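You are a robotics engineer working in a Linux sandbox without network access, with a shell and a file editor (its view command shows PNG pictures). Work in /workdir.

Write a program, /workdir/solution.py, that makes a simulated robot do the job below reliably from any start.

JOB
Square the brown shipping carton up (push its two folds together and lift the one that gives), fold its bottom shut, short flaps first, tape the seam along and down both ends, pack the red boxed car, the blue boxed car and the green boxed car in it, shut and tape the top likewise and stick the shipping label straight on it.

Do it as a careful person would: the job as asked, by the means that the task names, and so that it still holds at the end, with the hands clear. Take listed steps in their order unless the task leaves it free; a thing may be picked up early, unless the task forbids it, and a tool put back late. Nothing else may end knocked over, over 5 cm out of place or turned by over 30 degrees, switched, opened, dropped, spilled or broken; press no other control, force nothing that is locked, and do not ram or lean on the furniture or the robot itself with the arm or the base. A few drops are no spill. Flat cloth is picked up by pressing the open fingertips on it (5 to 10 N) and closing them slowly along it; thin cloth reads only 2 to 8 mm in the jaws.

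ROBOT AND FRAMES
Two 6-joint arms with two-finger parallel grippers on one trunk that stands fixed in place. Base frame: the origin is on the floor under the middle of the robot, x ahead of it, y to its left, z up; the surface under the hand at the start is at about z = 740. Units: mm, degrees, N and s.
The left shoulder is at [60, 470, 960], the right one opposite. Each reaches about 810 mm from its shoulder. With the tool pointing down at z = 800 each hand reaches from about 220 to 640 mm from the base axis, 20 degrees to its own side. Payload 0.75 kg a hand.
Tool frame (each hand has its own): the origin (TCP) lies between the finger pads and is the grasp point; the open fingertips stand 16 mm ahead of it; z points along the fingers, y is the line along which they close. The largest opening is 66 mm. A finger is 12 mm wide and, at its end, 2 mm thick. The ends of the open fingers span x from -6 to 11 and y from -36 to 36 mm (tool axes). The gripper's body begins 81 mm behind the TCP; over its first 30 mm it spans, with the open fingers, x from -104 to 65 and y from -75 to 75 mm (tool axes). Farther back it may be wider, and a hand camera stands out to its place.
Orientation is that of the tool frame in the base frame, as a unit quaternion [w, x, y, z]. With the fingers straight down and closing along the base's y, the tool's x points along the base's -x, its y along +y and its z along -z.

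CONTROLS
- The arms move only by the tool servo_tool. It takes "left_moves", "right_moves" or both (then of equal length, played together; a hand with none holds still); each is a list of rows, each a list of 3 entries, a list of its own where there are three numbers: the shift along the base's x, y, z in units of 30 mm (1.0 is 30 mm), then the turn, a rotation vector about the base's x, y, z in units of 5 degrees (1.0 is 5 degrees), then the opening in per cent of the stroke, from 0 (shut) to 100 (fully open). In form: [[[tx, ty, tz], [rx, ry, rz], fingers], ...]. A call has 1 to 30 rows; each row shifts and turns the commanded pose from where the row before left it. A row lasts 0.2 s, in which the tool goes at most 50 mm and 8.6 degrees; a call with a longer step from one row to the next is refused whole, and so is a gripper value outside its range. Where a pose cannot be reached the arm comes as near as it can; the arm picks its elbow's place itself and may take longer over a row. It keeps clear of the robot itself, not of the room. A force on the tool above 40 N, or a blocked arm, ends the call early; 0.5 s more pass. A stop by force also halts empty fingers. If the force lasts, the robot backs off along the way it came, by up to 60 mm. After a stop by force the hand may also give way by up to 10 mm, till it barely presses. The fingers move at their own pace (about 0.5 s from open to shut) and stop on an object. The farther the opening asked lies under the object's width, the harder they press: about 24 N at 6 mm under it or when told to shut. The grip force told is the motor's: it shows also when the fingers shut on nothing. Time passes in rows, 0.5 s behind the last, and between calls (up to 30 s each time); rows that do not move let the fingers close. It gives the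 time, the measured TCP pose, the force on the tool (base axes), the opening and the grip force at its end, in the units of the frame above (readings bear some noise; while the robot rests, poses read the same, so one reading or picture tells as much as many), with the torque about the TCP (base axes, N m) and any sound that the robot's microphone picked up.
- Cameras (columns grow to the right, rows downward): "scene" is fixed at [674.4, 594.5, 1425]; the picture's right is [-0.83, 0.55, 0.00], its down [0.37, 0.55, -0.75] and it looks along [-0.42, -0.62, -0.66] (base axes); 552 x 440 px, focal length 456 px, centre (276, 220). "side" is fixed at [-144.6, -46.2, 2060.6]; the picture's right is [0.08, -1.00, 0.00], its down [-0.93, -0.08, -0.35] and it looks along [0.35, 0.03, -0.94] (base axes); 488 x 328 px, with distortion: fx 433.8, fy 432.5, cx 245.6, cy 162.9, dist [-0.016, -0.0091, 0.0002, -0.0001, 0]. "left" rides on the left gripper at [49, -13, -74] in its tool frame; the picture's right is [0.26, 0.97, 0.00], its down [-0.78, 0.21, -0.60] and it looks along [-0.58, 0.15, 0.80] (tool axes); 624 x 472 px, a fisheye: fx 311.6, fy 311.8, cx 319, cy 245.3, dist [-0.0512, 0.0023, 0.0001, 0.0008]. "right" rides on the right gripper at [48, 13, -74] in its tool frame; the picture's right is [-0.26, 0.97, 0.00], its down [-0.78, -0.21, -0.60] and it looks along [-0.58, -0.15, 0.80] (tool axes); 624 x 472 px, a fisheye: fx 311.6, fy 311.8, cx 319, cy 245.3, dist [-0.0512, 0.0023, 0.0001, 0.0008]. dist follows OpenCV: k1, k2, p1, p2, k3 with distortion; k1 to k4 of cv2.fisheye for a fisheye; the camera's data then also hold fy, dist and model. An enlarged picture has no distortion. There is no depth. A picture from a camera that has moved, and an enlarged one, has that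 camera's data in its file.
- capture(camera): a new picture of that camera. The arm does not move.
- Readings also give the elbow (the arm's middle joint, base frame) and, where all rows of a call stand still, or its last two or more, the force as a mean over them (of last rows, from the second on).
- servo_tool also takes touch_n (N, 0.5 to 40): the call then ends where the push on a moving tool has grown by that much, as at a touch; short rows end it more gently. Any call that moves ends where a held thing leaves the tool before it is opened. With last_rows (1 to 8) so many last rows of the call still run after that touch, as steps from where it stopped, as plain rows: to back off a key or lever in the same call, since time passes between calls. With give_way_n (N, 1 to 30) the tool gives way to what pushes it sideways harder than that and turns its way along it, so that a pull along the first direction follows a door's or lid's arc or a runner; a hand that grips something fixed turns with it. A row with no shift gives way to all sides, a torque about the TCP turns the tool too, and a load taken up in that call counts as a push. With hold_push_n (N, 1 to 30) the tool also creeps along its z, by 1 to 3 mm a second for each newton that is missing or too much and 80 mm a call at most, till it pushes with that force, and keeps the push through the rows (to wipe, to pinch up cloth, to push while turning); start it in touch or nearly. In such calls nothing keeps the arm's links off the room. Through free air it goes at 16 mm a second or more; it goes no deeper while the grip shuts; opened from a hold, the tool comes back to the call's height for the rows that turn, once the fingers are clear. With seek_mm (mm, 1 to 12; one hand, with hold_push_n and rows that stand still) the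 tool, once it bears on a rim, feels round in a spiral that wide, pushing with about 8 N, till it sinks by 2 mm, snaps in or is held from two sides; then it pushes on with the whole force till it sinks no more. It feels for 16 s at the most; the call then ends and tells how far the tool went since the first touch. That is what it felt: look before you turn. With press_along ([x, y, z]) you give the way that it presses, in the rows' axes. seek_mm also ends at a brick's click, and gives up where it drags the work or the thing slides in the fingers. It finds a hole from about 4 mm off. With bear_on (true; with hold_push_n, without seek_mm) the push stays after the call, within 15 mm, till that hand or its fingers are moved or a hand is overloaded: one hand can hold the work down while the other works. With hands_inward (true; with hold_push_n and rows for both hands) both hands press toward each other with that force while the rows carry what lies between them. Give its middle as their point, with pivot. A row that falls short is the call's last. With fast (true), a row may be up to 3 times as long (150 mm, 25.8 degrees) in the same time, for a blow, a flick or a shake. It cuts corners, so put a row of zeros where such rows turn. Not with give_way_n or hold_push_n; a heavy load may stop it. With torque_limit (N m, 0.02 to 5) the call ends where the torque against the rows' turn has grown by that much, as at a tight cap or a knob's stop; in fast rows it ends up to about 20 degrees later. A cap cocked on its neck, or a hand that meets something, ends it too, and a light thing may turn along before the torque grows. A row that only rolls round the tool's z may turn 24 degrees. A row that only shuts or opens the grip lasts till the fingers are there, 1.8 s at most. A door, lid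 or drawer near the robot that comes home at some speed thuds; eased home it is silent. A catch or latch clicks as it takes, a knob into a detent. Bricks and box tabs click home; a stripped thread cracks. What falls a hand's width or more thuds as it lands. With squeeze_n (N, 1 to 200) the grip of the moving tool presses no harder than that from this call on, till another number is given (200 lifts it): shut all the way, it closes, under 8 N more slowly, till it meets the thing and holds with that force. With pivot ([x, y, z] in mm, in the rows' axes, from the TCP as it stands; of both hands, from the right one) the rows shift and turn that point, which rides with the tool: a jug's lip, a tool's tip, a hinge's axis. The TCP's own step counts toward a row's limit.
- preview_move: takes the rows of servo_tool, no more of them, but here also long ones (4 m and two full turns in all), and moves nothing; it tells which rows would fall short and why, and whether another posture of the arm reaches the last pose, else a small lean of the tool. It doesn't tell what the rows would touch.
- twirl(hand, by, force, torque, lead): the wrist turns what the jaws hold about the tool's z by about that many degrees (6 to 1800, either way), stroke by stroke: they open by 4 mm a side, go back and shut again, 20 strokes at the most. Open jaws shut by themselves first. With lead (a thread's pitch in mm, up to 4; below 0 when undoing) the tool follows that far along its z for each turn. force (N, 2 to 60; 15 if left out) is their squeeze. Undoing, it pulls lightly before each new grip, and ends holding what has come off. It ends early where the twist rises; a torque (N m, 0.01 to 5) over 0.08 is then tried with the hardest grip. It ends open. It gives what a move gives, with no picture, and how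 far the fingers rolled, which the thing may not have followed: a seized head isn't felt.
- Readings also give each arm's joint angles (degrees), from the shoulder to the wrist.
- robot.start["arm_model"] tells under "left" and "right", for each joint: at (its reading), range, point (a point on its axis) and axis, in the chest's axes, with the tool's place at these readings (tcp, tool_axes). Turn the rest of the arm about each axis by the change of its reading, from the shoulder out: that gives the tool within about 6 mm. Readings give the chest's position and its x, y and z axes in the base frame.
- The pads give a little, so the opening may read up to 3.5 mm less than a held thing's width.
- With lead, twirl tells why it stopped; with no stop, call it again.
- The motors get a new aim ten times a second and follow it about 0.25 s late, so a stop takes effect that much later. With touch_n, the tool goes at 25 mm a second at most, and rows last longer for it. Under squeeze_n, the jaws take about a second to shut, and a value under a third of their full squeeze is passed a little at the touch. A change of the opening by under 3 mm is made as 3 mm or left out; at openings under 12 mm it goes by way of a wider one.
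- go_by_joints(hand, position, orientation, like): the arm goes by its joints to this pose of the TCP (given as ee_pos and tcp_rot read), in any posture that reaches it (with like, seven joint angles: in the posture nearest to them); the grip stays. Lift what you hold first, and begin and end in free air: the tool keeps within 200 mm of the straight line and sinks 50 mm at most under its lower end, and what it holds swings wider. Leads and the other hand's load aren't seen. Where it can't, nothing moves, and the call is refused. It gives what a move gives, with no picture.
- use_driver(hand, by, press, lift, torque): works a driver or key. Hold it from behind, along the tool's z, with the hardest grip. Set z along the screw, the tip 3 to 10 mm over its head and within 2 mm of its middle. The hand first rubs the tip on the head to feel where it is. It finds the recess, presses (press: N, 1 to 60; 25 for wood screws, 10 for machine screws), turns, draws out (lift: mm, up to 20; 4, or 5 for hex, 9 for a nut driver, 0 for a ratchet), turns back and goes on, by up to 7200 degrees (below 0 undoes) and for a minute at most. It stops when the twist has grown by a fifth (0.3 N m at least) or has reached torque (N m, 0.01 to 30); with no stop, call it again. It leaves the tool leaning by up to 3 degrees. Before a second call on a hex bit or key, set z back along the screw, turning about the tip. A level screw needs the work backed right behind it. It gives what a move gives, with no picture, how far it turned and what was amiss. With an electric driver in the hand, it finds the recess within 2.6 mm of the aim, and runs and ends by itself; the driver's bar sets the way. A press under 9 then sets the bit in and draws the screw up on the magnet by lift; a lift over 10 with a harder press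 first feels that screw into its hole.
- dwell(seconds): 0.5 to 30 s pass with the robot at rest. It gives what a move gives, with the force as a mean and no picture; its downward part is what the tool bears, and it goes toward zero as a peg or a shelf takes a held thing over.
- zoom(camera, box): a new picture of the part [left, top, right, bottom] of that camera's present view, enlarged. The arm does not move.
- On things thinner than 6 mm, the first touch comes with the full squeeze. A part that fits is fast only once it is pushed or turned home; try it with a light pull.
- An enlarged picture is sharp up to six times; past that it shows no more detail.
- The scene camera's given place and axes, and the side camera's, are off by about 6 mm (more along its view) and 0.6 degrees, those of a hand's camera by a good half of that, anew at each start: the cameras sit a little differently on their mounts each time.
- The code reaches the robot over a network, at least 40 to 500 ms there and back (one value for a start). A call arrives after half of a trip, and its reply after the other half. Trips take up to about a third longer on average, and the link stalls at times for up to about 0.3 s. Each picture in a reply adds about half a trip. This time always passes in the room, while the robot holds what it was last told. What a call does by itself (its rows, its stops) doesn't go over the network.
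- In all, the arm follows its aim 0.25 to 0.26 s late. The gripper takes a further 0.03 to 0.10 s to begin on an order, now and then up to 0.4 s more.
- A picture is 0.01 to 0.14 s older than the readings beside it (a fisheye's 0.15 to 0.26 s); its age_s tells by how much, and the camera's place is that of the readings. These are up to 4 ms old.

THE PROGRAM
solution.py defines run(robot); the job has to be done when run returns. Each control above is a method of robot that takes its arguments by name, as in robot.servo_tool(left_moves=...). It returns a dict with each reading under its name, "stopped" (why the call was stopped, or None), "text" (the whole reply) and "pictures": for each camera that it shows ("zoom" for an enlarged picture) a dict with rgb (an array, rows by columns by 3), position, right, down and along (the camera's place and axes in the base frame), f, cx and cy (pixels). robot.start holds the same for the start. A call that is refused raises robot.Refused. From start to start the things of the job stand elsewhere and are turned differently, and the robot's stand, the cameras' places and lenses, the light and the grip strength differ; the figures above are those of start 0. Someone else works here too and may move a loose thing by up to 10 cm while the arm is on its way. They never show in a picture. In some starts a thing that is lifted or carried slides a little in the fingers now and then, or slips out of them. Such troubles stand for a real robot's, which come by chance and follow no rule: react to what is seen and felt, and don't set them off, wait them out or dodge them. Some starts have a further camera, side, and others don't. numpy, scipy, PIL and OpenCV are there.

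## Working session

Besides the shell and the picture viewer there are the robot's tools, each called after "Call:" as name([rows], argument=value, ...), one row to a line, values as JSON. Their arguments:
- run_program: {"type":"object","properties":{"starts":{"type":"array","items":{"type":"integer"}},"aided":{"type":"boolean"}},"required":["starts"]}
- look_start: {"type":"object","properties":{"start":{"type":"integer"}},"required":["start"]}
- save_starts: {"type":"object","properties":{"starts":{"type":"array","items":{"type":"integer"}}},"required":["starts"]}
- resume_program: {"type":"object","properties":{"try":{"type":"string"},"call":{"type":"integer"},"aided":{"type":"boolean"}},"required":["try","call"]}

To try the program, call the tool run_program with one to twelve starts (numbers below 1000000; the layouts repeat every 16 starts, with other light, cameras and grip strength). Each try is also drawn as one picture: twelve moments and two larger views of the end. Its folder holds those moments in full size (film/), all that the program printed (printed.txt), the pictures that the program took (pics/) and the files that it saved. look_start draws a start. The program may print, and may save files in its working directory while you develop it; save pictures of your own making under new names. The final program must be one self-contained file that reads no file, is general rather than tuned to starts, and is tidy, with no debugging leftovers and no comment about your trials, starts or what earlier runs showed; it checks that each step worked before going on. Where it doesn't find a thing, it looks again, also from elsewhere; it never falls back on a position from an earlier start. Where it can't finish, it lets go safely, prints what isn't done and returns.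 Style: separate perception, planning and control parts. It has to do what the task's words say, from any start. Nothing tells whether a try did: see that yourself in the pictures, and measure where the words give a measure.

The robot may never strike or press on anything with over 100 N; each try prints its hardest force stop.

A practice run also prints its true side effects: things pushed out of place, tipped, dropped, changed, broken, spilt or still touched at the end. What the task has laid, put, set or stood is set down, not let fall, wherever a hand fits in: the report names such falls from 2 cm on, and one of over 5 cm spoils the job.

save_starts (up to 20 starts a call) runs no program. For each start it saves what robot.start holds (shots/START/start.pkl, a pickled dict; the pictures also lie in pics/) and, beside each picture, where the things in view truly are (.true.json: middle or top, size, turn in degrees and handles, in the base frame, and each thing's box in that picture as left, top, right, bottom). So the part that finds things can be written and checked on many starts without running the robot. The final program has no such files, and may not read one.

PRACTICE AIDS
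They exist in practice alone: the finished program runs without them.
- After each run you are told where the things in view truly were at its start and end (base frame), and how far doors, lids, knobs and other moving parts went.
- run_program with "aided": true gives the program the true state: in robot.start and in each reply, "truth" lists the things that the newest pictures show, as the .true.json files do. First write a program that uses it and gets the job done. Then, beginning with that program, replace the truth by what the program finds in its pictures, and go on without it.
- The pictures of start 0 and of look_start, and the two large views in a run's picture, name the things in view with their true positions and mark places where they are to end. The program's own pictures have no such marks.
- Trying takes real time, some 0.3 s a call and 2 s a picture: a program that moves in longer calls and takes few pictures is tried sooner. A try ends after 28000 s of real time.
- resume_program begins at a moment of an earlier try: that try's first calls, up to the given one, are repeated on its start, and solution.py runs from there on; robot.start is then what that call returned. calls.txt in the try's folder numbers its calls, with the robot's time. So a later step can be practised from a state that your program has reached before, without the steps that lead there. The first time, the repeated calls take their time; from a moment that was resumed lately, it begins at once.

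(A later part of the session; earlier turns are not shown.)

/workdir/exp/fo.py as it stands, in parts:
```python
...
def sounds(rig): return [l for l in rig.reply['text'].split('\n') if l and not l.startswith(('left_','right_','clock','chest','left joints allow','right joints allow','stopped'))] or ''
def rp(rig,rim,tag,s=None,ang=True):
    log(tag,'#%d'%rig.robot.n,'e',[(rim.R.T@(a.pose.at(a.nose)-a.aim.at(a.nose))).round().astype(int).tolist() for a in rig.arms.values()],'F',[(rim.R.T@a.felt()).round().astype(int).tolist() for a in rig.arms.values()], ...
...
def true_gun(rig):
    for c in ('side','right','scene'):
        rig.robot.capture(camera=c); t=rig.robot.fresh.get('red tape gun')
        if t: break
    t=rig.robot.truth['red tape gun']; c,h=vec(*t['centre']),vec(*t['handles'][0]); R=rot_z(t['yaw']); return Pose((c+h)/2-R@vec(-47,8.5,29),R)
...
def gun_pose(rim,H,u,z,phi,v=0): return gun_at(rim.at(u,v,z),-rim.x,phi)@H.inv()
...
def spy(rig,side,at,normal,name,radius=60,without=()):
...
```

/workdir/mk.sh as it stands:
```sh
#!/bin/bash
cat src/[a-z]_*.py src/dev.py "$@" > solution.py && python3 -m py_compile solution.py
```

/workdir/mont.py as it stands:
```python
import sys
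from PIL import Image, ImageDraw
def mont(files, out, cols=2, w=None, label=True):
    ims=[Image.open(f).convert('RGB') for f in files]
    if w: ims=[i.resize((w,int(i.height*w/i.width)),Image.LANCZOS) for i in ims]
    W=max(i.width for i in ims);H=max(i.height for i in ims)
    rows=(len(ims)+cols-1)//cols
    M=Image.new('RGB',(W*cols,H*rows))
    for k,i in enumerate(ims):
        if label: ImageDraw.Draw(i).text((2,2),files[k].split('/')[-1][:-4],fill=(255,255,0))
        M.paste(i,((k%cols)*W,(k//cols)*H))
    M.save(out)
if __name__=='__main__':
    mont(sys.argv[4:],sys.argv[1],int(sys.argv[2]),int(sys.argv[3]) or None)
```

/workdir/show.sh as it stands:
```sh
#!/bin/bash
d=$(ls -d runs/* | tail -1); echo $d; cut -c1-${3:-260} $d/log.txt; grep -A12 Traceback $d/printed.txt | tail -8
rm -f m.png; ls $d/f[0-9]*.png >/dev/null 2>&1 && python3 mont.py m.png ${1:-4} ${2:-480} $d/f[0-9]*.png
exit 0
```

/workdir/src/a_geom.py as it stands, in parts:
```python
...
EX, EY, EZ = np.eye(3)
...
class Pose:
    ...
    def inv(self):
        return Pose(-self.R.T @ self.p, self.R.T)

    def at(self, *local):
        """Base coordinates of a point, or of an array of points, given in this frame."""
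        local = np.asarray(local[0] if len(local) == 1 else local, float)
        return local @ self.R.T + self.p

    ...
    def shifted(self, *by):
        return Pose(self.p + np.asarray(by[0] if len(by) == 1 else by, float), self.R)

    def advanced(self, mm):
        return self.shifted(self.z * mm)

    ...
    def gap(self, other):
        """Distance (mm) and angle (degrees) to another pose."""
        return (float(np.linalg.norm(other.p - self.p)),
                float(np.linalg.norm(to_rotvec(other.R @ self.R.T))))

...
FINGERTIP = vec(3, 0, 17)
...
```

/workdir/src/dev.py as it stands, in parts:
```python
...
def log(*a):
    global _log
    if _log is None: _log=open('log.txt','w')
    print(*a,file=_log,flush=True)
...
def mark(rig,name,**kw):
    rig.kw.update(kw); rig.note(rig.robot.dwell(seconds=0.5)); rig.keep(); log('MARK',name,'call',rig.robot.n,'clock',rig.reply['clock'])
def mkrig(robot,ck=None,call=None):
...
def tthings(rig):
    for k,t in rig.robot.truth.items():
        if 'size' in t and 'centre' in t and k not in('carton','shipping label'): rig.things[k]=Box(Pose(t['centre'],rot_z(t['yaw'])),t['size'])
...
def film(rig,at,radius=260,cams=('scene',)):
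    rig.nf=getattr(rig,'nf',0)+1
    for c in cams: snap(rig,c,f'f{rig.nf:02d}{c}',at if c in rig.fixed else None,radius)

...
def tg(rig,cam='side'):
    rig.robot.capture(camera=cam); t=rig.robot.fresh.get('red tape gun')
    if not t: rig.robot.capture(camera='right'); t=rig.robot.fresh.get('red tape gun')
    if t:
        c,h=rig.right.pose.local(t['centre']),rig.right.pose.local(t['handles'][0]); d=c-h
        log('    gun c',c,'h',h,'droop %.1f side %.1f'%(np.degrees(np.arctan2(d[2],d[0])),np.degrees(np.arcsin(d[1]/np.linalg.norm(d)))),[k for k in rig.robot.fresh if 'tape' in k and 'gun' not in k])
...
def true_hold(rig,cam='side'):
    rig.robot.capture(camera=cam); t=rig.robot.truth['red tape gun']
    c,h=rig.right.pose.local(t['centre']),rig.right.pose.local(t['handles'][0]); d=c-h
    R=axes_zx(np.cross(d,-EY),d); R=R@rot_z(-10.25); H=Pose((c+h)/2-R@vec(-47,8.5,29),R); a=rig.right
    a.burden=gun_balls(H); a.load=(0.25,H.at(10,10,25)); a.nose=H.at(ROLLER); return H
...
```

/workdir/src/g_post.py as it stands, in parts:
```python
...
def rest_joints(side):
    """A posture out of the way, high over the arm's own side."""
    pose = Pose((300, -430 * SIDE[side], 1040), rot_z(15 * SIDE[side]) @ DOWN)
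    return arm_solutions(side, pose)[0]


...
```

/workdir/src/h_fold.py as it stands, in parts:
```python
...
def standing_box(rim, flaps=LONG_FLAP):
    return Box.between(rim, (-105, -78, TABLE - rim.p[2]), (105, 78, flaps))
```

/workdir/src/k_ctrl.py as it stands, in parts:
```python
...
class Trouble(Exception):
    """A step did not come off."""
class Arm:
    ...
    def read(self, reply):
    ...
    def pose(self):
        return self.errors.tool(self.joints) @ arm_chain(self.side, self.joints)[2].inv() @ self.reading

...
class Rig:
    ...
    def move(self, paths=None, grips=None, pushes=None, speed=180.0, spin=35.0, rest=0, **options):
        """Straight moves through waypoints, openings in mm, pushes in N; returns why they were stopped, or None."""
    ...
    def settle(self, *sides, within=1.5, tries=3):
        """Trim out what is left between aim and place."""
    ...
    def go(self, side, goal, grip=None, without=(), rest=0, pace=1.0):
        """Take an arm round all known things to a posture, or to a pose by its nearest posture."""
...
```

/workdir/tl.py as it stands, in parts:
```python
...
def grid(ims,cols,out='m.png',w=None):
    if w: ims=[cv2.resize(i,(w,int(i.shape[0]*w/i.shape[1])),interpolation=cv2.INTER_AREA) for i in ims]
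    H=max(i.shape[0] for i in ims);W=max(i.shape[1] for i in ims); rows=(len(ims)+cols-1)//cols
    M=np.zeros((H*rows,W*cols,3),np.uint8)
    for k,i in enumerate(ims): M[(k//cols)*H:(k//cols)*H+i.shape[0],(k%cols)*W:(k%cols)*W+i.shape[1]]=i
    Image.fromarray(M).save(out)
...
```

View /workdir/m.png

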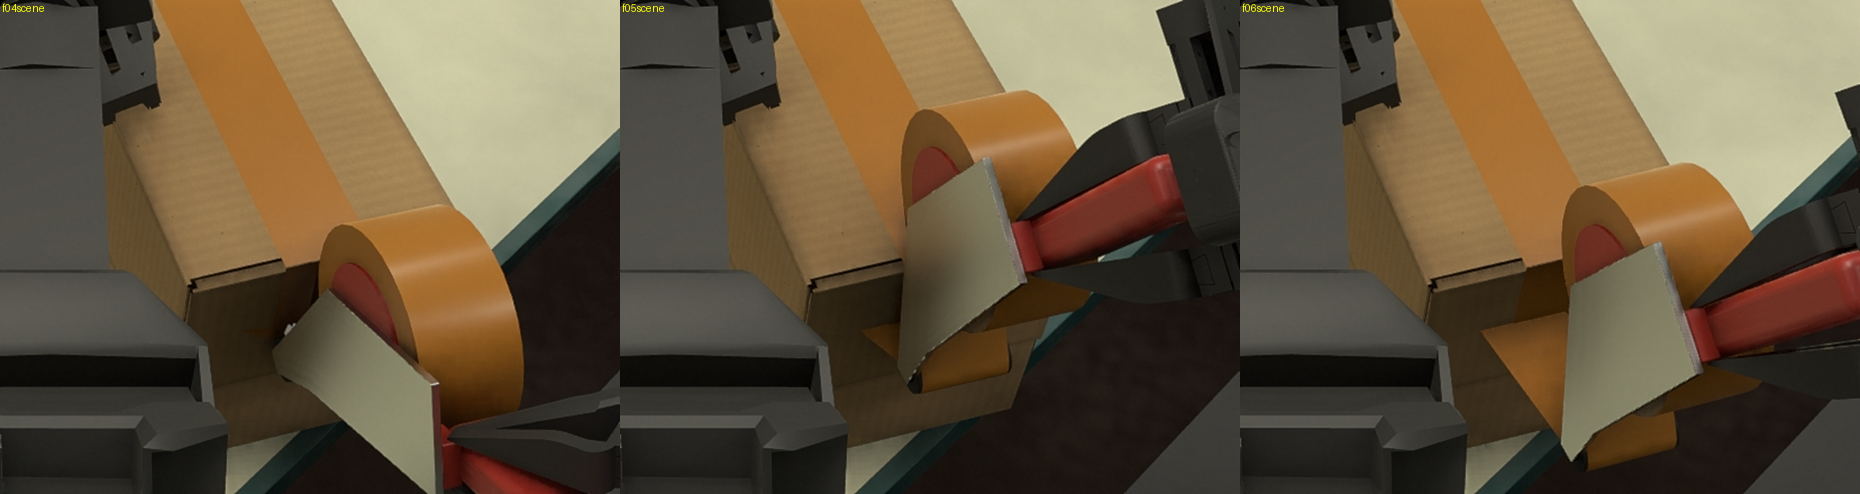

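```bash
cd /workdir && cat > exp/e44.py <<'E'
def run(robot):
    rig=mkrig(robot,'062_start1',276); rim=rig.kw['rim']; H=rig.kw['H']; X=rim.x; L,R=rig.left,rig.right
    T=lambda u,z,phi: gun_pose(rim,H,u,z,phi)
    def mv(tag,path,push,left=None,speed=25,**k):
        s=rig.move({'right':path},pushes={'right':push,**({} if left is None else {'left':left})},speed=speed,spin=15,rest=1,**k); rp(rig,rim,tag,s,False)
        if s or R.pose.gap(R.aim)[0]>30: raise Trouble(s)
        return 'rip' not in str(sounds(rig)) and sounds(rig) or len(set(str(sounds(rig)).strip("[]'").replace('heard:','').replace(' ','').split(',')))>1
    mv('tilt',T(-119,-48,56),3*X)
    for u,z,phi in ((-119,-58,56),(-119,-68,56),(-123,-68,66),(-123,-78,66),(-128,-78,78),(-128,-90,78)):
        c=mv(f'{u} {z} {phi}',T(u,z,phi),3*X-2*EZ); film(rig,rim.at(-110,0,-40),80,('scene',))
        if c: break
    mv('away',T(-165,z,50),0*X); film(rig,rim.at(-110,0,-40),80,('scene',))
    rig.move({'left':L.aim.advanced(-60)},pushes={'left':0*EZ}); rig.go('left',rest_joints('left'))
    rig.move({'right':T(-175,40,50)}); film(rig,rim.at(-110,0,-20),110,('scene',)); mark(rig,'cut')
E
./mk.sh exp/sq.py exp/fo.py exp/e44.py && python3 dry.py
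```

```text
dry ok 27 s
```

Call:
resume_program(try="062_start1", call=276, aided=true)

```text
start 1: the program crashed; ended at 435 s after 10 calls; force stops 0; side effects: ship carton back bottom is still touched; ship gun is still touched; picture: runs/063_start1/film.png
truly, at the start (base frame, mm): brown shipping carton middle [495.0, 66.0, 742.0], turned -103.0 degrees; red boxed car middle [405.0, 366.0, 761.0], turned -53.0 degrees; brown shipping carton inside top [449.0, 76.0, 816.0], turned -103.0 degrees; blue boxed car middle [659.0, 246.0, 761.0], turned -18.0 degrees; green boxed car middle [543.0, 375.0, 761.0], turned -80.0 degrees; shipping label middle [643.0, -376.0, 815.0], turned -59.0 degrees; brown shipping carton left bottom flap middle [417.0, 112.0, 748.0], turned to 0.0 degrees (shut 90.0, open 0.0); brown shipping carton back bottom flap middle [375.0, -56.0, 751.0], turned to 0.0 degrees (shut 90.0, open 0.0); brown shipping carton front bottom flap middle [407.0, 86.0, 742.0], turned to 0.0 degrees (shut 90.0, open 0.0); brown shipping carton left wall middle [501.0, 93.0, 748.0], turned to 2.0 degrees (shut 90.0, open 0.0); brown shipping carton back wall middle [463.0, -75.0, 751.0], turned to 178.0 degrees (shut 90.0, open 0.0); brown shipping carton left top flap middle [585.0, 74.0, 748.0], turned to 0.0 degrees (shut 90.0, open 0.0); brown shipping carton front top flap middle [583.0, 46.0, 742.0], turned to 0.0 degrees (shut 90.0, open 0.0); brown shipping carton back top flap middle [551.0, -95.0, 751.0], turned to 0.0 degrees (shut 90.0, open 0.0)
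truly, at the end (base frame, mm): brown shipping carton middle [358.0, -89.0, 866.0], turned -28.0 degrees; red boxed car middle [405.0, 366.0, 761.0], turned -53.0 degrees; brown shipping carton inside top [393.0, -23.0, 913.0], turned -28.0 degrees; blue boxed car middle [659.0, 246.0, 761.0], turned -18.0 degrees; green boxed car middle [543.0, 375.0, 761.0], turned -80.0 degrees; shipping label middle [643.0, -376.0, 815.0], turned -59.0 degrees; brown shipping carton back bottom flap middle [411.0, 10.0, 919.0], turned to 90.3 degrees (shut 90.0, open 0.0); brown shipping carton right bottom flap middle [450.0, -54.0, 916.0], turned to 90.0 degrees (shut 90.0, open 0.0); red tape gun middle [267.0, 39.0, 1001.0], turned -35.0 degrees; brown shipping carton back wall middle [428.0, 42.0, 866.0], turned to 90.2 degrees (shut 90.0, open 0.0); brown shipping carton right wall middle [483.0, -71.0, 866.0], turned to 89.8 degrees (shut 90.0, open 0.0); brown shipping carton front bottom flap middle [375.0, -56.0, 919.0], turned to 90.2 degrees (shut 90.0, open 0.0); brown shipping carton left bottom flap middle [336.0, 7.0, 916.0], turned to 90.0 degrees (shut 90.0, open 0.0); brown shipping carton left wall middle [303.0, 25.0, 866.0], turned to 89.8 degrees (shut 90.0, open 0.0); brown shipping carton front top flap middle [358.0, -88.0, 776.0], turned to 0.6 degrees (shut 90.0, open 0.0); brown shipping carton left top flap middle [303.0, 25.0, 780.0], turned to 0.0 degrees (shut 90.0, open 0.0)
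truly, parts that move: brown shipping carton left bottom flap turns from 90 (shut) to 0 (open) degrees: 0 at the start, 0 to 90 on the way, 90 at the end; brown shipping carton back bottom flap turns from 90 (shut) to 0 (open) degrees: 0 at the start, 0 to 90.3 on the way, 90.3 at the end; brown shipping carton front bottom flap turns from 90 (shut) to 0 (open) degrees: 0 at the start, 0 to 90.3 on the way, 90.2 at the end; brown shipping carton left wall turns from 90 (shut) to 0 (open) degrees: 2 at the start, 2 to 89.8 on the way, 89.8 at the end; brown shipping carton back wall turns from 90 (shut) to 0 (open) degrees: 178 at the start, 90.2 to 178 on the way, 90.2 at the end; brown shipping carton left top flap turns from 90 (shut) to 0 (open) degrees: 0 at the start, 0 to 0 on the way, 0 at the end; brown shipping carton front top flap turns from 90 (shut) to 0 (open) degrees: 0 at the start, 0 to 2.3 on the way, 0.6 at the end; brown shipping carton back top flap turns from 90 (shut) to 0 (open) degrees: 0 at the start, 0 to 1.2 on the way, 1.2 at the end
Traceback (most recent call last):
  File "solution.py", line 1235, in run
    c=mv(f'{u} {z} {phi}',T(u,z,phi),3*X-2*EZ); film(rig,rim.at(-110,0,-40),80,('scene',))
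  File "solution.py", line 1231, in mv
    if s or R.pose.gap(R.aim)[0]>30: raise Trouble(s)
                                     ^^^^^^^^^^^^^^^^
<run_path>.Trouble: None
```

```bash
cd /workdir && ./show.sh 4 400 200
```

```text
runs/063_start1
tilt #277 e [[-2, 3, 1], [4, 1, -3]] F [[-6, 1, -14], [3, -3, 2]] ft [23, 17] gap 56  
-119 -58 56 #278 e [[-2, 3, 1], [-2, 0, -3]] F [[-6, 1, -14], [4, -4, 1]] ft [21, 6] gap 58  
-119 -68 56 #280 e [[-2, 3, 1], [-7, 2, 0]] F [[-6, 1, -14], [5, -5, 1]] ft [22, 6] gap 60  
-123 -68 66 #282 e [[-2, 3, 1], [-20, 1, -1]] F [[-6, 1, -14], [7, -2, -5]] ft [22, 15] gap 50  
-123 -78 66 #284 e [[-2, 3, 1], [-23, 6, 5]] F [[-6, 1, -14], [9, -3, -10]] ft [22, 11] gap 52  
-128 -78 78 #286 e [[-2, 3, 1], [-37, 6, 14]] F [[-6, 1, -14], [10, 3, -21]] ft [23, 12] gap 45  
  File "solution.py", line 1235, in run
    c=mv(f'{u} {z} {phi}',T(u,z,phi),3*X-2*EZ); film(rig,rim.at(-110,0,-40),80,('scene',))
  File "solution.py", line 1231, in mv
    if s or R.pose.gap(R.aim)[0]>30: raise Trouble(s)
                                     ^^^^^^^^^^^^^^^^
<run_path>.Trouble: None
```

View /workdir/m.png

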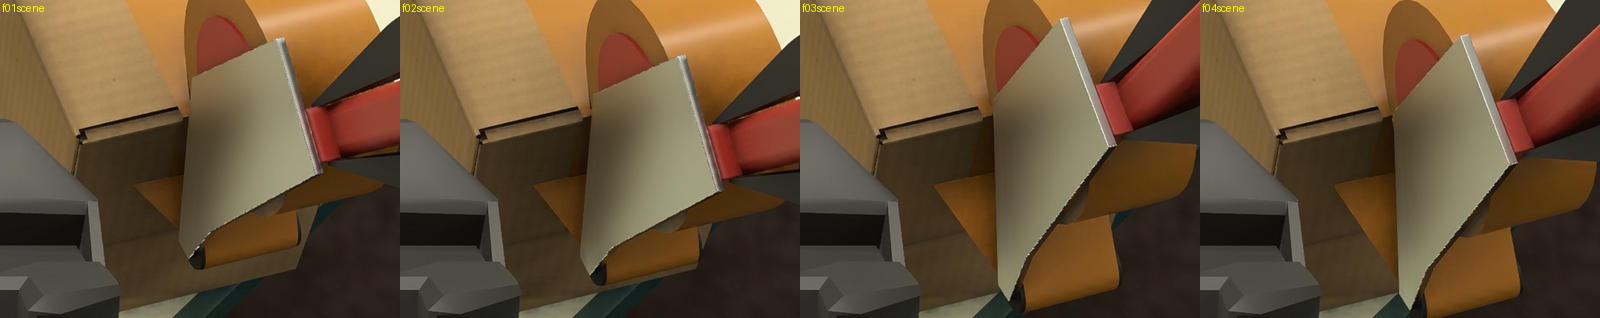

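```bash
cd /workdir && ls runs/0{1,2,3}*/*.png | grep -i -E "gun|leaf|g[0-9]" | head -30; python3 - <<'E'
exec(open('tl.py').read())
a=np.array(Image.open('runs/062_start1/f02left.png').convert('RGB'))[0:220,420:624]
b=np.array(Image.open('runs/062_start1/f04side.png').convert('RGB')); h,w=b.shape[:2]; b=b[int(h*.35):int(h*.85),int(w*.25):int(w*.65)]
c=np.array(Image.open('runs/062_start1/f04scene.png').convert('RGB')); h,w=c.shape[:2]; c=c[int(h*.45):int(h*.9),int(w*.35):int(w*.7)]
grid([(255*(cv2.resize(x,(520,520),interpolation=cv2.INTER_CUBIC)/255)**.6).astype(np.uint8) for x in (a,b,c)],3)
E
```

```text
runs/010_start4/g0.png
runs/010_start4/g1.png
runs/010_start4/g2.png
runs/010_start4/g3.png
runs/027_start1/g0.png
runs/027_start1/g1.png
runs/027_start1/g3.png
runs/027_start1/g4.png
```

View /workdir/m.png

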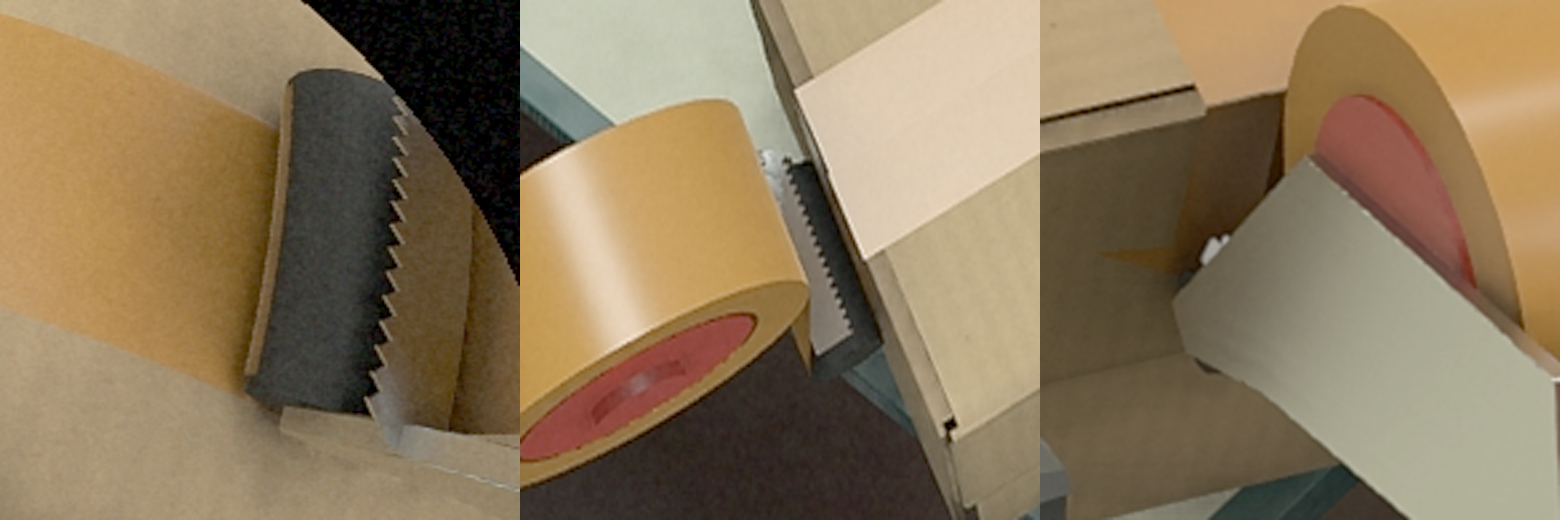

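```bash
cd /workdir && cat > exp/e44.py <<'E'
def run(robot):
    rig=mkrig(robot,'062_start1',271); rim=rig.kw['rim']; H=rig.kw['H']; X=rim.x; L,R=rig.left,rig.right
    T=lambda u,z,phi: gun_pose(rim,H,u,z,phi)
    def mv(tag,path,push,left=None,speed=25,**k):
        s=rig.move({'right':path},pushes={'right':push,**({} if left is None else {'left':left})},speed=speed,spin=15,rest=1,**k); rp(rig,rim,tag,s,False)
        if s or R.pose.gap(R.aim)[0]>40: raise Trouble(s)
        return set(str(sounds(rig)).strip("[]'").replace('heard:','').replace(' ','').split(','))-{'','rip'}
    mv('down',T(-116.3,-24,26),7*X-2*EZ)
    mv('ease',T(-120,-28,30),0*X)
    mv('tilt',T(-120,-30,56),1*X)
    for u,z,phi in ((-119,-42,56),(-119,-52,56),(-119,-60,56),(-119,-66,54),(-119,-74,50)):
        c=mv(f'{u} {z} {phi}',T(u,z,phi),2*X-1*EZ); film(rig,rim.at(-110,0,-40),80,('scene',))
        if c: break
    mv('away',T(-165,z,50),0*X); film(rig,rim.at(-110,0,-40),80,('scene',))
    rig.move({'right':T(-175,40,50)}); film(rig,rim.at(-110,0,-20),110,('scene',)); mark(rig,'cut')
E
./mk.sh exp/sq.py exp/fo.py exp/e44.py && python3 dry.py
```

```text
dry ok 19 s
```

Call:
resume_program(try="062_start1", call=271, aided=true)

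```text
start 1: the program ran to its end; ended at 438 s after 18 calls; force stops 0; side effects: ship carton back bottom is still touched; ship gun is still touched; picture: runs/064_start1/film.png
truly, at the start (base frame, mm): brown shipping carton middle [495.0, 66.0, 742.0], turned -103.0 degrees; red boxed car middle [405.0, 366.0, 761.0], turned -53.0 degrees; brown shipping carton inside top [449.0, 76.0, 816.0], turned -103.0 degrees; blue boxed car middle [659.0, 246.0, 761.0], turned -18.0 degrees; green boxed car middle [543.0, 375.0, 761.0], turned -80.0 degrees; shipping label middle [643.0, -376.0, 815.0], turned -59.0 degrees; brown shipping carton left bottom flap middle [417.0, 112.0, 748.0], turned to 0.0 degrees (shut 90.0, open 0.0); brown shipping carton back bottom flap middle [375.0, -56.0, 751.0], turned to 0.0 degrees (shut 90.0, open 0.0); brown shipping carton front bottom flap middle [407.0, 86.0, 742.0], turned to 0.0 degrees (shut 90.0, open 0.0); brown shipping carton left wall middle [501.0, 93.0, 748.0], turned to 2.0 degrees (shut 90.0, open 0.0); brown shipping carton back wall middle [463.0, -75.0, 751.0], turned to 178.0 degrees (shut 90.0, open 0.0); brown shipping carton left top flap middle [585.0, 74.0, 748.0], turned to 0.0 degrees (shut 90.0, open 0.0); brown shipping carton front top flap middle [583.0, 46.0, 742.0], turned to 0.0 degrees (shut 90.0, open 0.0); brown shipping carton back top flap middle [551.0, -95.0, 751.0], turned to 0.0 degrees (shut 90.0, open 0.0)
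truly, at the end (base frame, mm): brown shipping carton middle [358.0, -89.0, 866.0], turned -28.0 degrees; red boxed car middle [405.0, 366.0, 761.0], turned -53.0 degrees; brown shipping carton inside top [393.0, -23.0, 914.0], turned -28.0 degrees; blue boxed car middle [659.0, 246.0, 761.0], turned -18.0 degrees; green boxed car middle [543.0, 375.0, 761.0], turned -80.0 degrees; shipping label middle [643.0, -376.0, 815.0], turned -59.0 degrees; brown shipping carton back bottom flap middle [411.0, 10.0, 919.0], turned to 90.3 degrees (shut 90.0, open 0.0); brown shipping carton right bottom flap middle [450.0, -54.0, 916.0], turned to 90.0 degrees (shut 90.0, open 0.0); red tape gun middle [190.0, 81.0, 1092.0], turned -28.0 degrees; brown shipping carton back wall middle [428.0, 42.0, 866.0], turned to 90.2 degrees (shut 90.0, open 0.0); brown shipping carton right wall middle [483.0, -71.0, 866.0], turned to 89.8 degrees (shut 90.0, open 0.0); brown shipping carton front bottom flap middle [375.0, -56.0, 919.0], turned to 90.2 degrees (shut 90.0, open 0.0); brown shipping carton left bottom flap middle [336.0, 7.0, 916.0], turned to 90.0 degrees (shut 90.0, open 0.0); brown shipping carton back top flap middle [428.0, 42.0, 776.0], turned to 1.2 degrees (shut 90.0, open 0.0); brown shipping carton left wall middle [303.0, 25.0, 866.0], turned to 89.8 degrees (shut 90.0, open 0.0); brown shipping carton front top flap middle [358.0, -88.0, 776.0], turned to 0.6 degrees (shut 90.0, open 0.0)
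truly, parts that move: brown shipping carton left bottom flap turns from 90 (shut) to 0 (open) degrees: 0 at the start, 0 to 90 on the way, 90 at the end; brown shipping carton back bottom flap turns from 90 (shut) to 0 (open) degrees: 0 at the start, 0 to 90.3 on the way, 90.3 at the end; brown shipping carton front bottom flap turns from 90 (shut) to 0 (open) degrees: 0 at the start, 0 to 90.3 on the way, 90.2 at the end; brown shipping carton left wall turns from 90 (shut) to 0 (open) degrees: 2 at the start, 2 to 89.8 on the way, 89.8 at the end; brown shipping carton back wall turns from 90 (shut) to 0 (open) degrees: 178 at the start, 90.2 to 178 on the way, 90.2 at the end; brown shipping carton left top flap turns from 90 (shut) to 0 (open) degrees: 0 at the start, 0 to 0 on the way, 0 at the end; brown shipping carton front top flap turns from 90 (shut) to 0 (open) degrees: 0 at the start, 0 to 2.3 on the way, 0.6 at the end; brown shipping carton back top flap turns from 90 (shut) to 0 (open) degrees: 0 at the start, 0 to 1.2 on the way, 1.2 at the end
```

```bash
cd /workdir && ./show.sh 4 400 200
```

```text
runs/064_start1
down #272 e [[-2, 3, 1], [7, 0, -6]] F [[-10, 3, -11], [5, -5, 3]] ft [22, 4] gap 101  ['heard: rip']
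ease #273 e [[-2, 3, 1], [-4, 0, -9]] F [[-10, 3, -11], [1, -3, 3]] ft [23, 21] gap 98  
tilt #274 e [[-2, 3, 1], [3, 0, -7]] F [[-6, 2, -13], [0, -6, 5]] ft [22, 18] gap 57  
-119 -42 56 #275 e [[-2, 3, 1], [8, -1, -4]] F [[-6, 1, -14], [1, -3, 2]] ft [23, 1] gap 56  
-119 -52 56 #277 e [[-2, 3, 1], [3, 0, -2]] F [[-5, 1, -12], [2, -3, 2]] ft [23, 2] gap 57  
-119 -60 56 #279 e [[-2, 3, 1], [-2, 0, -1]] F [[-5, 1, -12], [3, -4, 1]] ft [22, 4] gap 58  
-119 -66 54 #281 e [[-2, 3, 1], [-6, 0, -4]] F [[-5, 1, -12], [3, -3, 1]] ft [22, 4] gap 62  
-119 -74 50 #283 e [[-2, 3, 1], [-5, 1, -4]] F [[-5, 1, -12], [3, -3, 2]] ft [23, 11] gap 70  
away #285 e [[-2, 3, 1], [-4, 0, -4]] F [[-5, 1, -12], [0, -2, 3]] ft [24, 13] gap 107  
MARK cut call 289 clock 437.9
```

View /workdir/m.png

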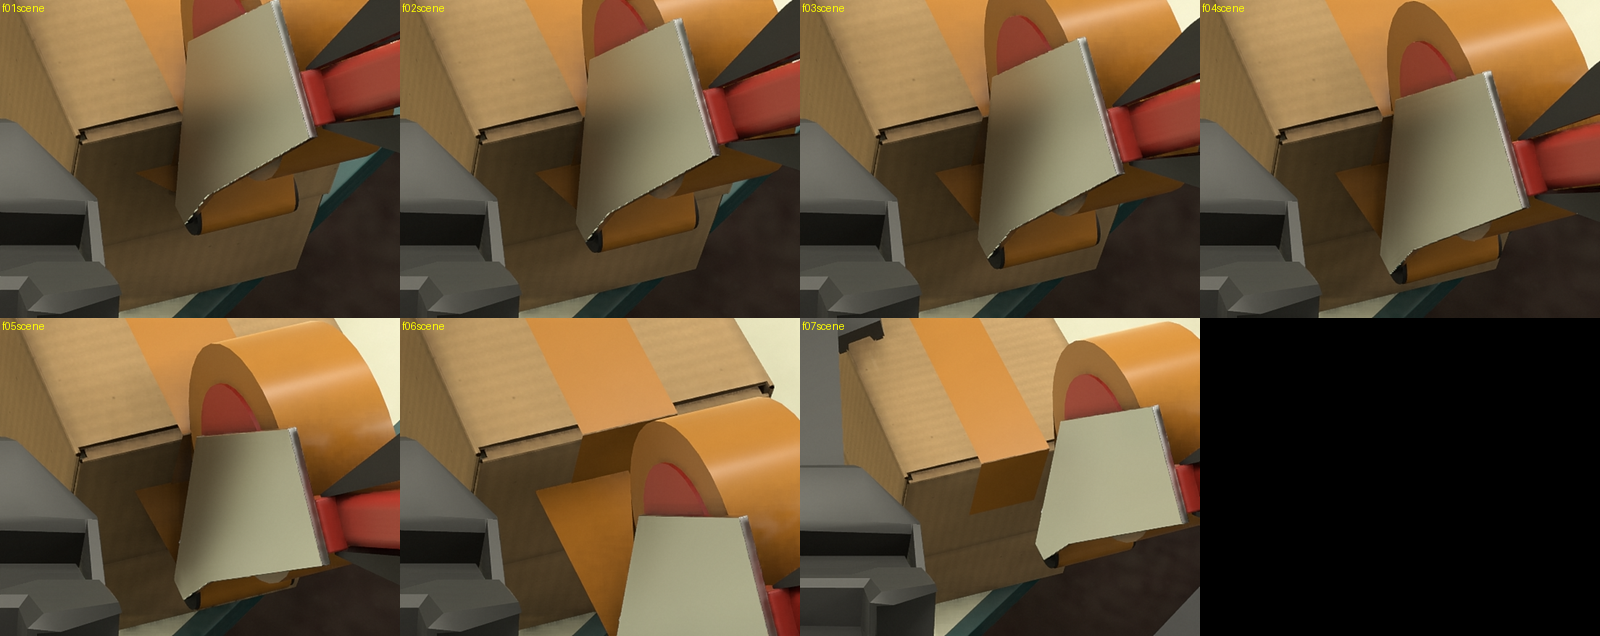

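```bash
cd /workdir && cat > exp/e44.py <<'E'
def run(robot):
    rig=mkrig(robot,'064_start1',286); rim=rig.kw['rim']; H=rig.kw['H']; X=rim.x; L,R=rig.left,rig.right
    T=lambda u,z,phi: gun_pose(rim,H,u,z,phi)
    for u,z in ((-165,-50),(-167,-25),(-169,-5),(-171,10),(-173,25),(-175,40)):
        s=rig.move({'right':T(u,z,50)},speed=60,rest=1); rp(rig,rim,f'{u} {z}',s,False); film(rig,rim.at(-120,0,-20),100,('scene',))
    rig.move({'left':L.aim.advanced(-60)},pushes={'left':0*EZ}); rig.go('left',rest_joints('left'))
    G=rig.kw['G']; rig.things['carton']=standing_box(rim,3); P=G@H.inv()
    rig.go('right',P.shifted(0,0,60),rest=2,pace=.7); tg(rig); H=true_hold(rig); P=G@H.inv(); log(H.p,H.R.round(2))
    rig.move({'right':P.shifted(0,0,20)},rest=1); rig.settle('right'); s=rig.move({'right':P},pushes={'right':-3*EZ},speed=30,rest=2); rp(rig,G,'down',s,False); tg(rig)
    rig.move(grips={'right':45},rest=2); R.load=None; R.burden=np.zeros((0,4)); R.nose=FINGERTIP; rig.move({'right':R.aim.advanced(-70)},pushes={'right':0*EZ})
    G2=true_gun(rig); log('back',G2.gap(G)); tthings(rig); mark(rig,'taped')
    spy(rig,'right',rim.at(104,0,-20),rim.x,'f07')
    spy(rig,'right',rim.at(90,0,0),rim.x*.3+EZ,'f08')
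E
./mk.sh exp/sq.py exp/fo.py exp/e44.py && python3 dry.py
```

```text
  WARN t=30 right [  -6.   29.  110. -108.   93.  -47.] table -2
  WARN t=31 right [  -6.   29.  110. -108.   93.  -47.] table -2
plan f07 (137.59751532273646, np.float64(0.960555786417734))
plan f08 (130.87587575337326, np.float64(0.9011970711329003))
dry ok 48 s
```

Call:
resume_program(try="064_start1", call=286, aided=true)

```text
start 1: the program ran to its end; ended at 493 s after 34 calls; force stops 0; side effects: none; picture: runs/065_start1/film.png
truly, at the start (base frame, mm): brown shipping carton middle [495.0, 66.0, 742.0], turned -103.0 degrees; red boxed car middle [405.0, 366.0, 761.0], turned -53.0 degrees; brown shipping carton inside top [449.0, 76.0, 816.0], turned -103.0 degrees; blue boxed car middle [659.0, 246.0, 761.0], turned -18.0 degrees; green boxed car middle [543.0, 375.0, 761.0], turned -80.0 degrees; shipping label middle [643.0, -376.0, 815.0], turned -59.0 degrees; brown shipping carton left bottom flap middle [417.0, 112.0, 748.0], turned to 0.0 degrees (shut 90.0, open 0.0); brown shipping carton back bottom flap middle [375.0, -56.0, 751.0], turned to 0.0 degrees (shut 90.0, open 0.0); brown shipping carton front bottom flap middle [407.0, 86.0, 742.0], turned to 0.0 degrees (shut 90.0, open 0.0); brown shipping carton left wall middle [501.0, 93.0, 748.0], turned to 2.0 degrees (shut 90.0, open 0.0); brown shipping carton back wall middle [463.0, -75.0, 751.0], turned to 178.0 degrees (shut 90.0, open 0.0); brown shipping carton left top flap middle [585.0, 74.0, 748.0], turned to 0.0 degrees (shut 90.0, open 0.0); brown shipping carton front top flap middle [583.0, 46.0, 742.0], turned to 0.0 degrees (shut 90.0, open 0.0); brown shipping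 carton back top flap middle [551.0, -95.0, 751.0], turned to 0.0 degrees (shut 90.0, open 0.0)
truly, at the end (base frame, mm): brown shipping carton middle [355.0, -85.0, 866.0], turned -28.0 degrees; red boxed car middle [405.0, 366.0, 761.0], turned -53.0 degrees; brown shipping carton inside top [390.0, -19.0, 914.0], turned -28.0 degrees; blue boxed car middle [659.0, 246.0, 761.0], turned -18.0 degrees; green boxed car middle [543.0, 375.0, 761.0], turned -80.0 degrees; shipping label middle [643.0, -376.0, 815.0], turned -59.0 degrees; brown shipping carton right bottom flap middle [447.0, -49.0, 916.0], turned to 90.0 degrees (shut 90.0, open 0.0); brown shipping carton right wall middle [480.0, -66.0, 866.0], turned to 89.8 degrees (shut 90.0, open 0.0); brown shipping carton front bottom flap middle [372.0, -52.0, 920.0], turned to 90.2 degrees (shut 90.0, open 0.0); brown shipping carton back bottom flap middle [407.0, 14.0, 919.0], turned to 90.3 degrees (shut 90.0, open 0.0); brown shipping carton back wall middle [425.0, 47.0, 866.0], turned to 90.2 degrees (shut 90.0, open 0.0); brown shipping carton left bottom flap middle [332.0, 11.0, 916.0], turned to 90.0 degrees (shut 90.0, open 0.0); brown shipping carton front top flap middle [355.0, -85.0, 776.0], turned to 0.6 degrees (shut 90.0, open 0.0); brown shipping carton back top flap middle [424.0, 46.0, 776.0], turned to 1.5 degrees (shut 90.0, open 0.0); brown shipping carton left wall middle [300.0, 28.0, 866.0], turned to 89.8 degrees (shut 90.0, open 0.0); brown shipping carton left top flap middle [300.0, 28.0, 780.0], turned to 0.0 degrees (shut 90.0, open 0.0)
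truly, parts that move: brown shipping carton left bottom flap turns from 90 (shut) to 0 (open) degrees: 0 at the start, 0 to 90 on the way, 90 at the end; brown shipping carton back bottom flap turns from 90 (shut) to 0 (open) degrees: 0 at the start, 0 to 90.3 on the way, 90.3 at the end; brown shipping carton front bottom flap turns from 90 (shut) to 0 (open) degrees: 0 at the start, 0 to 90.3 on the way, 90.2 at the end; brown shipping carton left wall turns from 90 (shut) to 0 (open) degrees: 2 at the start, 2 to 89.8 on the way, 89.8 at the end; brown shipping carton back wall turns from 90 (shut) to 0 (open) degrees: 178 at the start, 90.2 to 178 on the way, 90.2 at the end; brown shipping carton left top flap turns from 90 (shut) to 0 (open) degrees: 0 at the start, 0 to 0 on the way, 0 at the end; brown shipping carton front top flap turns from 90 (shut) to 0 (open) degrees: 0 at the start, 0 to 1.2 on the way, 0.6 at the end; brown shipping carton back top flap turns from 90 (shut) to 0 (open) degrees: 0 at the start, 0 to 1.5 on the way, 1.5 at the end
```

```bash
cd /workdir && ./show.sh 4 400 200
```

```text
runs/065_start1
-165 -50 #287 e [[-2, 3, 1], [-3, 0, -8]] F [[-5, 1, -12], [1, -4, 3]] ft [23, 10] gap 104  
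-167 -25 #289 e [[-2, 3, 1], [-3, 0, -10]] F [[-5, 1, -12], [1, -7, 5]] ft [23, 12] gap 106  
-169 -5 #291 e [[-2, 3, 1], [-2, 0, -6]] F [[-5, 1, -12], [1, -6, 4]] ft [23, 15] gap 108  
-171 10 #293 e [[-2, 3, 1], [-3, 0, -4]] F [[-5, 1, -12], [1, -5, 3]] ft [23, 19] gap 109  
-173 25 #295 e [[-2, 3, 1], [-3, 0, -3]] F [[-5, 1, -12], [1, -3, 3]] ft [23, 21] gap 106  ['heard: snap']
-175 40 #297 e [[-2, 3, 1], [-2, -1, -4]] F [[-5, 1, -12], [1, -4, 3]] ft [24, 21] gap 105  
    gun c [ 27.4 -22.6  36. ] h [-27.3  -5.3 -39.9] droop 54.3 side -10.5 []
[ 4.  -5.6 53.2] [[ 0.6 -0.   0.8]
 [-0.  -1.   0. ]
 [ 0.8 -0.  -0.6]]
down #308 e [[-2, -1, -1], [-1, -1, -2]] F [[1, 0, 2], [0, 0, 0]] ft [3, 10] gap 527  
    gun c [ 27.3 -22.6  35.8] h [-27.3  -4.6 -39.8] droop 54.2 side -10.9 []
back (1.118033988749895, 0.0)
MARK taped call 313 clock 471.1
plan f07 (137.59751532273646, np.float64(0.960555786417734))
plan f08 (130.87587575337326, np.float64(0.9011970711329003))
```

View /workdir/m.png

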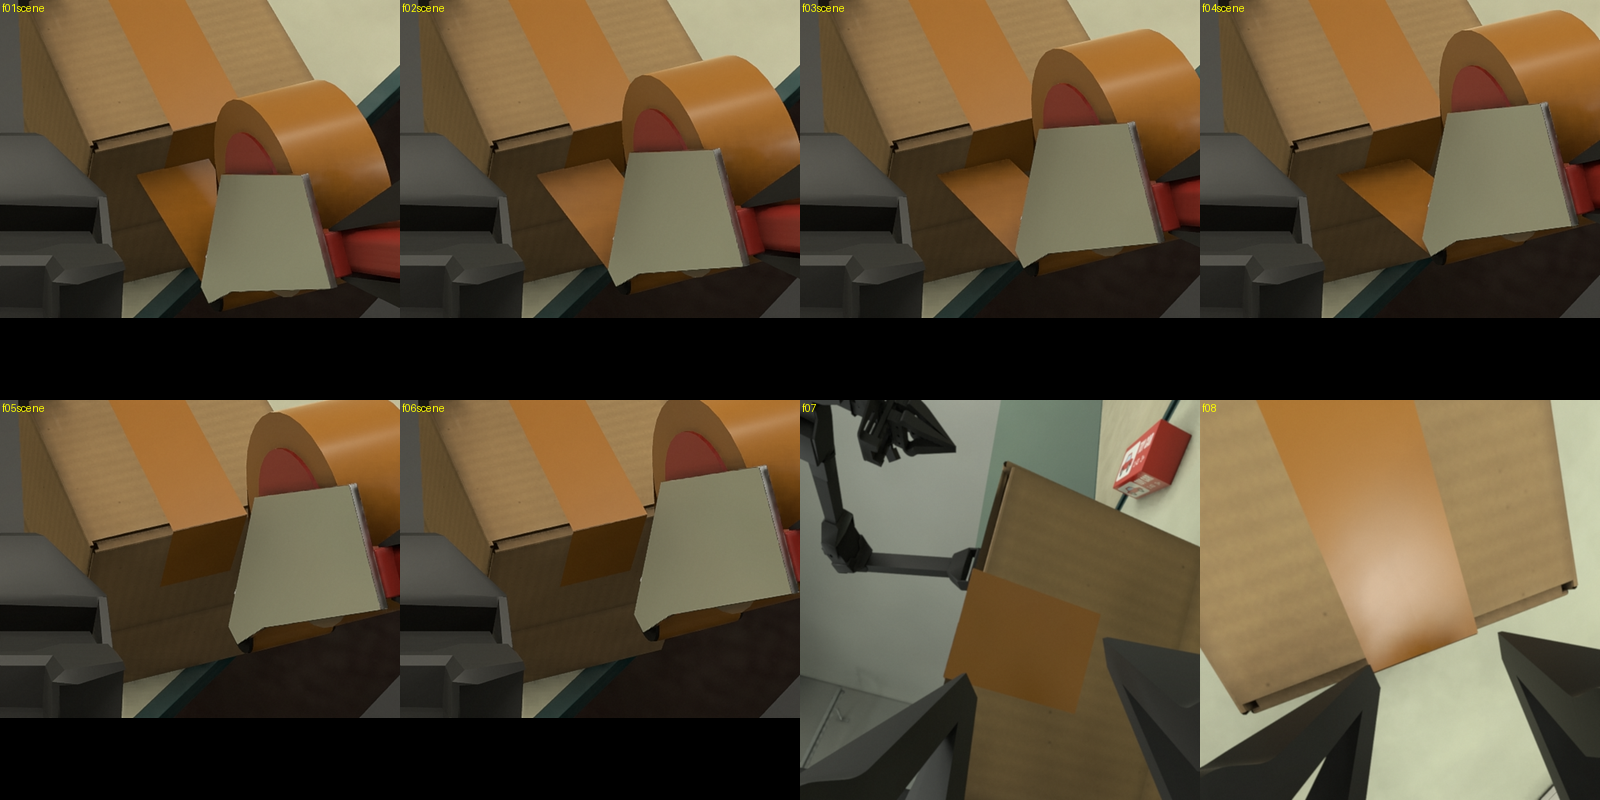

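```bash
cd /workdir && cat > exp/e44.py <<'E'
def run(robot):
    rig=mkrig(robot,'062_start1',265); rim=rig.kw['rim']; H=rig.kw['H']; X=rim.x; L,R=rig.left,rig.right
    T=lambda u,z,phi: gun_pose(rim,H,u,z,phi)
    def mv(tag,path,push,left=None,speed=25,**k):
        s=rig.move({'right':path},pushes={'right':push,**({} if left is None else {'left':left})},speed=speed,spin=20,rest=1,**k); rp(rig,rim,tag,s,False)
        if s or R.pose.gap(R.aim)[0]>40: raise Trouble(s)
        return set(str(sounds(rig)).strip("[]'").replace('heard:','').replace(' ','').split(','))-{'','rip'}
    mv('lift',T(-96,24,45),0*X); mv('out',T(-125,22,60),0*X)
    for u,z,phi in ((-127,0,75),(-127,-12,85),(-127,-24,85),(-127,-34,90),(-127,-42,95)):
        c=mv(f'{u} {z} {phi}',T(u,z,phi),0*X); film(rig,rim.at(-110,0,-10),80,('scene',))
        if c: break
    if not c:
      for u,z,phi in ((-135,-20,100),(-135,-20,115)):
        c=mv(f'{u} {z} {phi}',T(u,z,phi),0*X); film(rig,rim.at(-110,0,-10),80,('scene',))
        if c: break
    mv('away',T(-150,0,60),0*X); film(rig,rim.at(-110,0,-20),80,('scene',))
E
./mk.sh exp/sq.py exp/fo.py exp/e44.py && python3 dry.py
```

```text
dry ok 29 s
```

Call:
resume_program(try="062_start1", call=265, aided=true)

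```text
start 1: the program ran to its end; ended at 429 s after 12 calls; force stops 0; side effects: ship carton back bottom is still touched; ship gun is still touched; picture: runs/066_start1/film.png
truly, at the start (base frame, mm): brown shipping carton middle [495.0, 66.0, 742.0], turned -103.0 degrees; red boxed car middle [405.0, 366.0, 761.0], turned -53.0 degrees; brown shipping carton inside top [449.0, 76.0, 816.0], turned -103.0 degrees; blue boxed car middle [659.0, 246.0, 761.0], turned -18.0 degrees; green boxed car middle [543.0, 375.0, 761.0], turned -80.0 degrees; shipping label middle [643.0, -376.0, 815.0], turned -59.0 degrees; brown shipping carton left bottom flap middle [417.0, 112.0, 748.0], turned to 0.0 degrees (shut 90.0, open 0.0); brown shipping carton back bottom flap middle [375.0, -56.0, 751.0], turned to 0.0 degrees (shut 90.0, open 0.0); brown shipping carton front bottom flap middle [407.0, 86.0, 742.0], turned to 0.0 degrees (shut 90.0, open 0.0); brown shipping carton left wall middle [501.0, 93.0, 748.0], turned to 2.0 degrees (shut 90.0, open 0.0); brown shipping carton back wall middle [463.0, -75.0, 751.0], turned to 178.0 degrees (shut 90.0, open 0.0); brown shipping carton left top flap middle [585.0, 74.0, 748.0], turned to 0.0 degrees (shut 90.0, open 0.0); brown shipping carton front top flap middle [583.0, 46.0, 742.0], turned to 0.0 degrees (shut 90.0, open 0.0); brown shipping carton back top flap middle [551.0, -95.0, 751.0], turned to 0.0 degrees (shut 90.0, open 0.0)
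truly, at the end (base frame, mm): brown shipping carton middle [357.0, -90.0, 866.0], turned -28.0 degrees; red boxed car middle [405.0, 366.0, 761.0], turned -53.0 degrees; brown shipping carton inside top [392.0, -24.0, 914.0], turned -28.0 degrees; blue boxed car middle [659.0, 246.0, 761.0], turned -18.0 degrees; green boxed car middle [543.0, 375.0, 761.0], turned -80.0 degrees; shipping label middle [643.0, -376.0, 815.0], turned -59.0 degrees; brown shipping carton back bottom flap middle [410.0, 8.0, 919.0], turned to 90.3 degrees (shut 90.0, open 0.0); brown shipping carton right bottom flap middle [450.0, -55.0, 916.0], turned to 90.0 degrees (shut 90.0, open 0.0); red tape gun middle [238.0, 57.0, 1054.0], turned -28.0 degrees; brown shipping carton back wall middle [428.0, 41.0, 866.0], turned to 90.3 degrees (shut 90.0, open 0.0); brown shipping carton right wall middle [482.0, -73.0, 866.0], turned to 89.7 degrees (shut 90.0, open 0.0); brown shipping carton front bottom flap middle [375.0, -57.0, 919.0], turned to 90.2 degrees (shut 90.0, open 0.0); brown shipping carton left bottom flap middle [335.0, 6.0, 916.0], turned to 90.0 degrees (shut 90.0, open 0.0); brown shipping carton left wall middle [303.0, 24.0, 866.0], turned to 89.7 degrees (shut 90.0, open 0.0); brown shipping carton front top flap middle [358.0, -89.0, 776.0], turned to 1.7 degrees (shut 90.0, open 0.0); brown shipping carton left top flap middle [303.0, 24.0, 780.0], turned to 0.0 degrees (shut 90.0, open 0.0)
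truly, parts that move: brown shipping carton left bottom flap turns from 90 (shut) to 0 (open) degrees: 0 at the start, 0 to 90 on the way, 90 at the end; brown shipping carton back bottom flap turns from 90 (shut) to 0 (open) degrees: 0 at the start, 0 to 90.3 on the way, 90.3 at the end; brown shipping carton front bottom flap turns from 90 (shut) to 0 (open) degrees: 0 at the start, 0 to 90.3 on the way, 90.2 at the end; brown shipping carton left wall turns from 90 (shut) to 0 (open) degrees: 2 at the start, 2 to 89.8 on the way, 89.7 at the end; brown shipping carton back wall turns from 90 (shut) to 0 (open) degrees: 178 at the start, 90.2 to 178 on the way, 90.3 at the end; brown shipping carton left top flap turns from 90 (shut) to 0 (open) degrees: 0 at the start, 0 to 0 on the way, 0 at the end; brown shipping carton front top flap turns from 90 (shut) to 0 (open) degrees: 0 at the start, 0 to 2.3 on the way, 1.7 at the end; brown shipping carton back top flap turns from 90 (shut) to 0 (open) degrees: 0 at the start, 0 to 0.9 on the way, 0.2 at the end
```

```bash
cd /workdir && ./show.sh 4 360 200
```

```text
runs/066_start1
lift #266 e [[-2, 2, 1], [-2, 2, -5]] F [[-13, 6, -1], [0, -3, 2]] ft [19, 8] gap 64  
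out #267 e [[-2, 2, 1], [-2, 0, -6]] F [[-13, 6, -1], [0, -2, 3]] ft [19, 9] gap 65  
-127 0 75 #268 e [[-2, 2, 1], [-1, 1, -6]] F [[-13, 6, -1], [0, -2, 2]] ft [18, 17] gap 42  
-127 -12 85 #270 e [[-2, 2, 1], [-1, 1, -6]] F [[-13, 6, -1], [0, -6, 8]] ft [18, 17] gap 33  
-127 -24 85 #272 e [[-2, 2, 1], [-1, 2, -5]] F [[-13, 6, -1], [0, -5, 6]] ft [17, 15] gap 33  
-127 -34 90 #274 e [[-2, 2, 1], [-10, 5, 3]] F [[-13, 6, -1], [2, -5, 0]] ft [19, 15] gap 33  ['heard: snap']
away #276 e [[-2, 2, 1], [-3, 0, -3]] F [[-12, 5, -3], [0, -2, 3]] ft [18, 16] gap 77  
```

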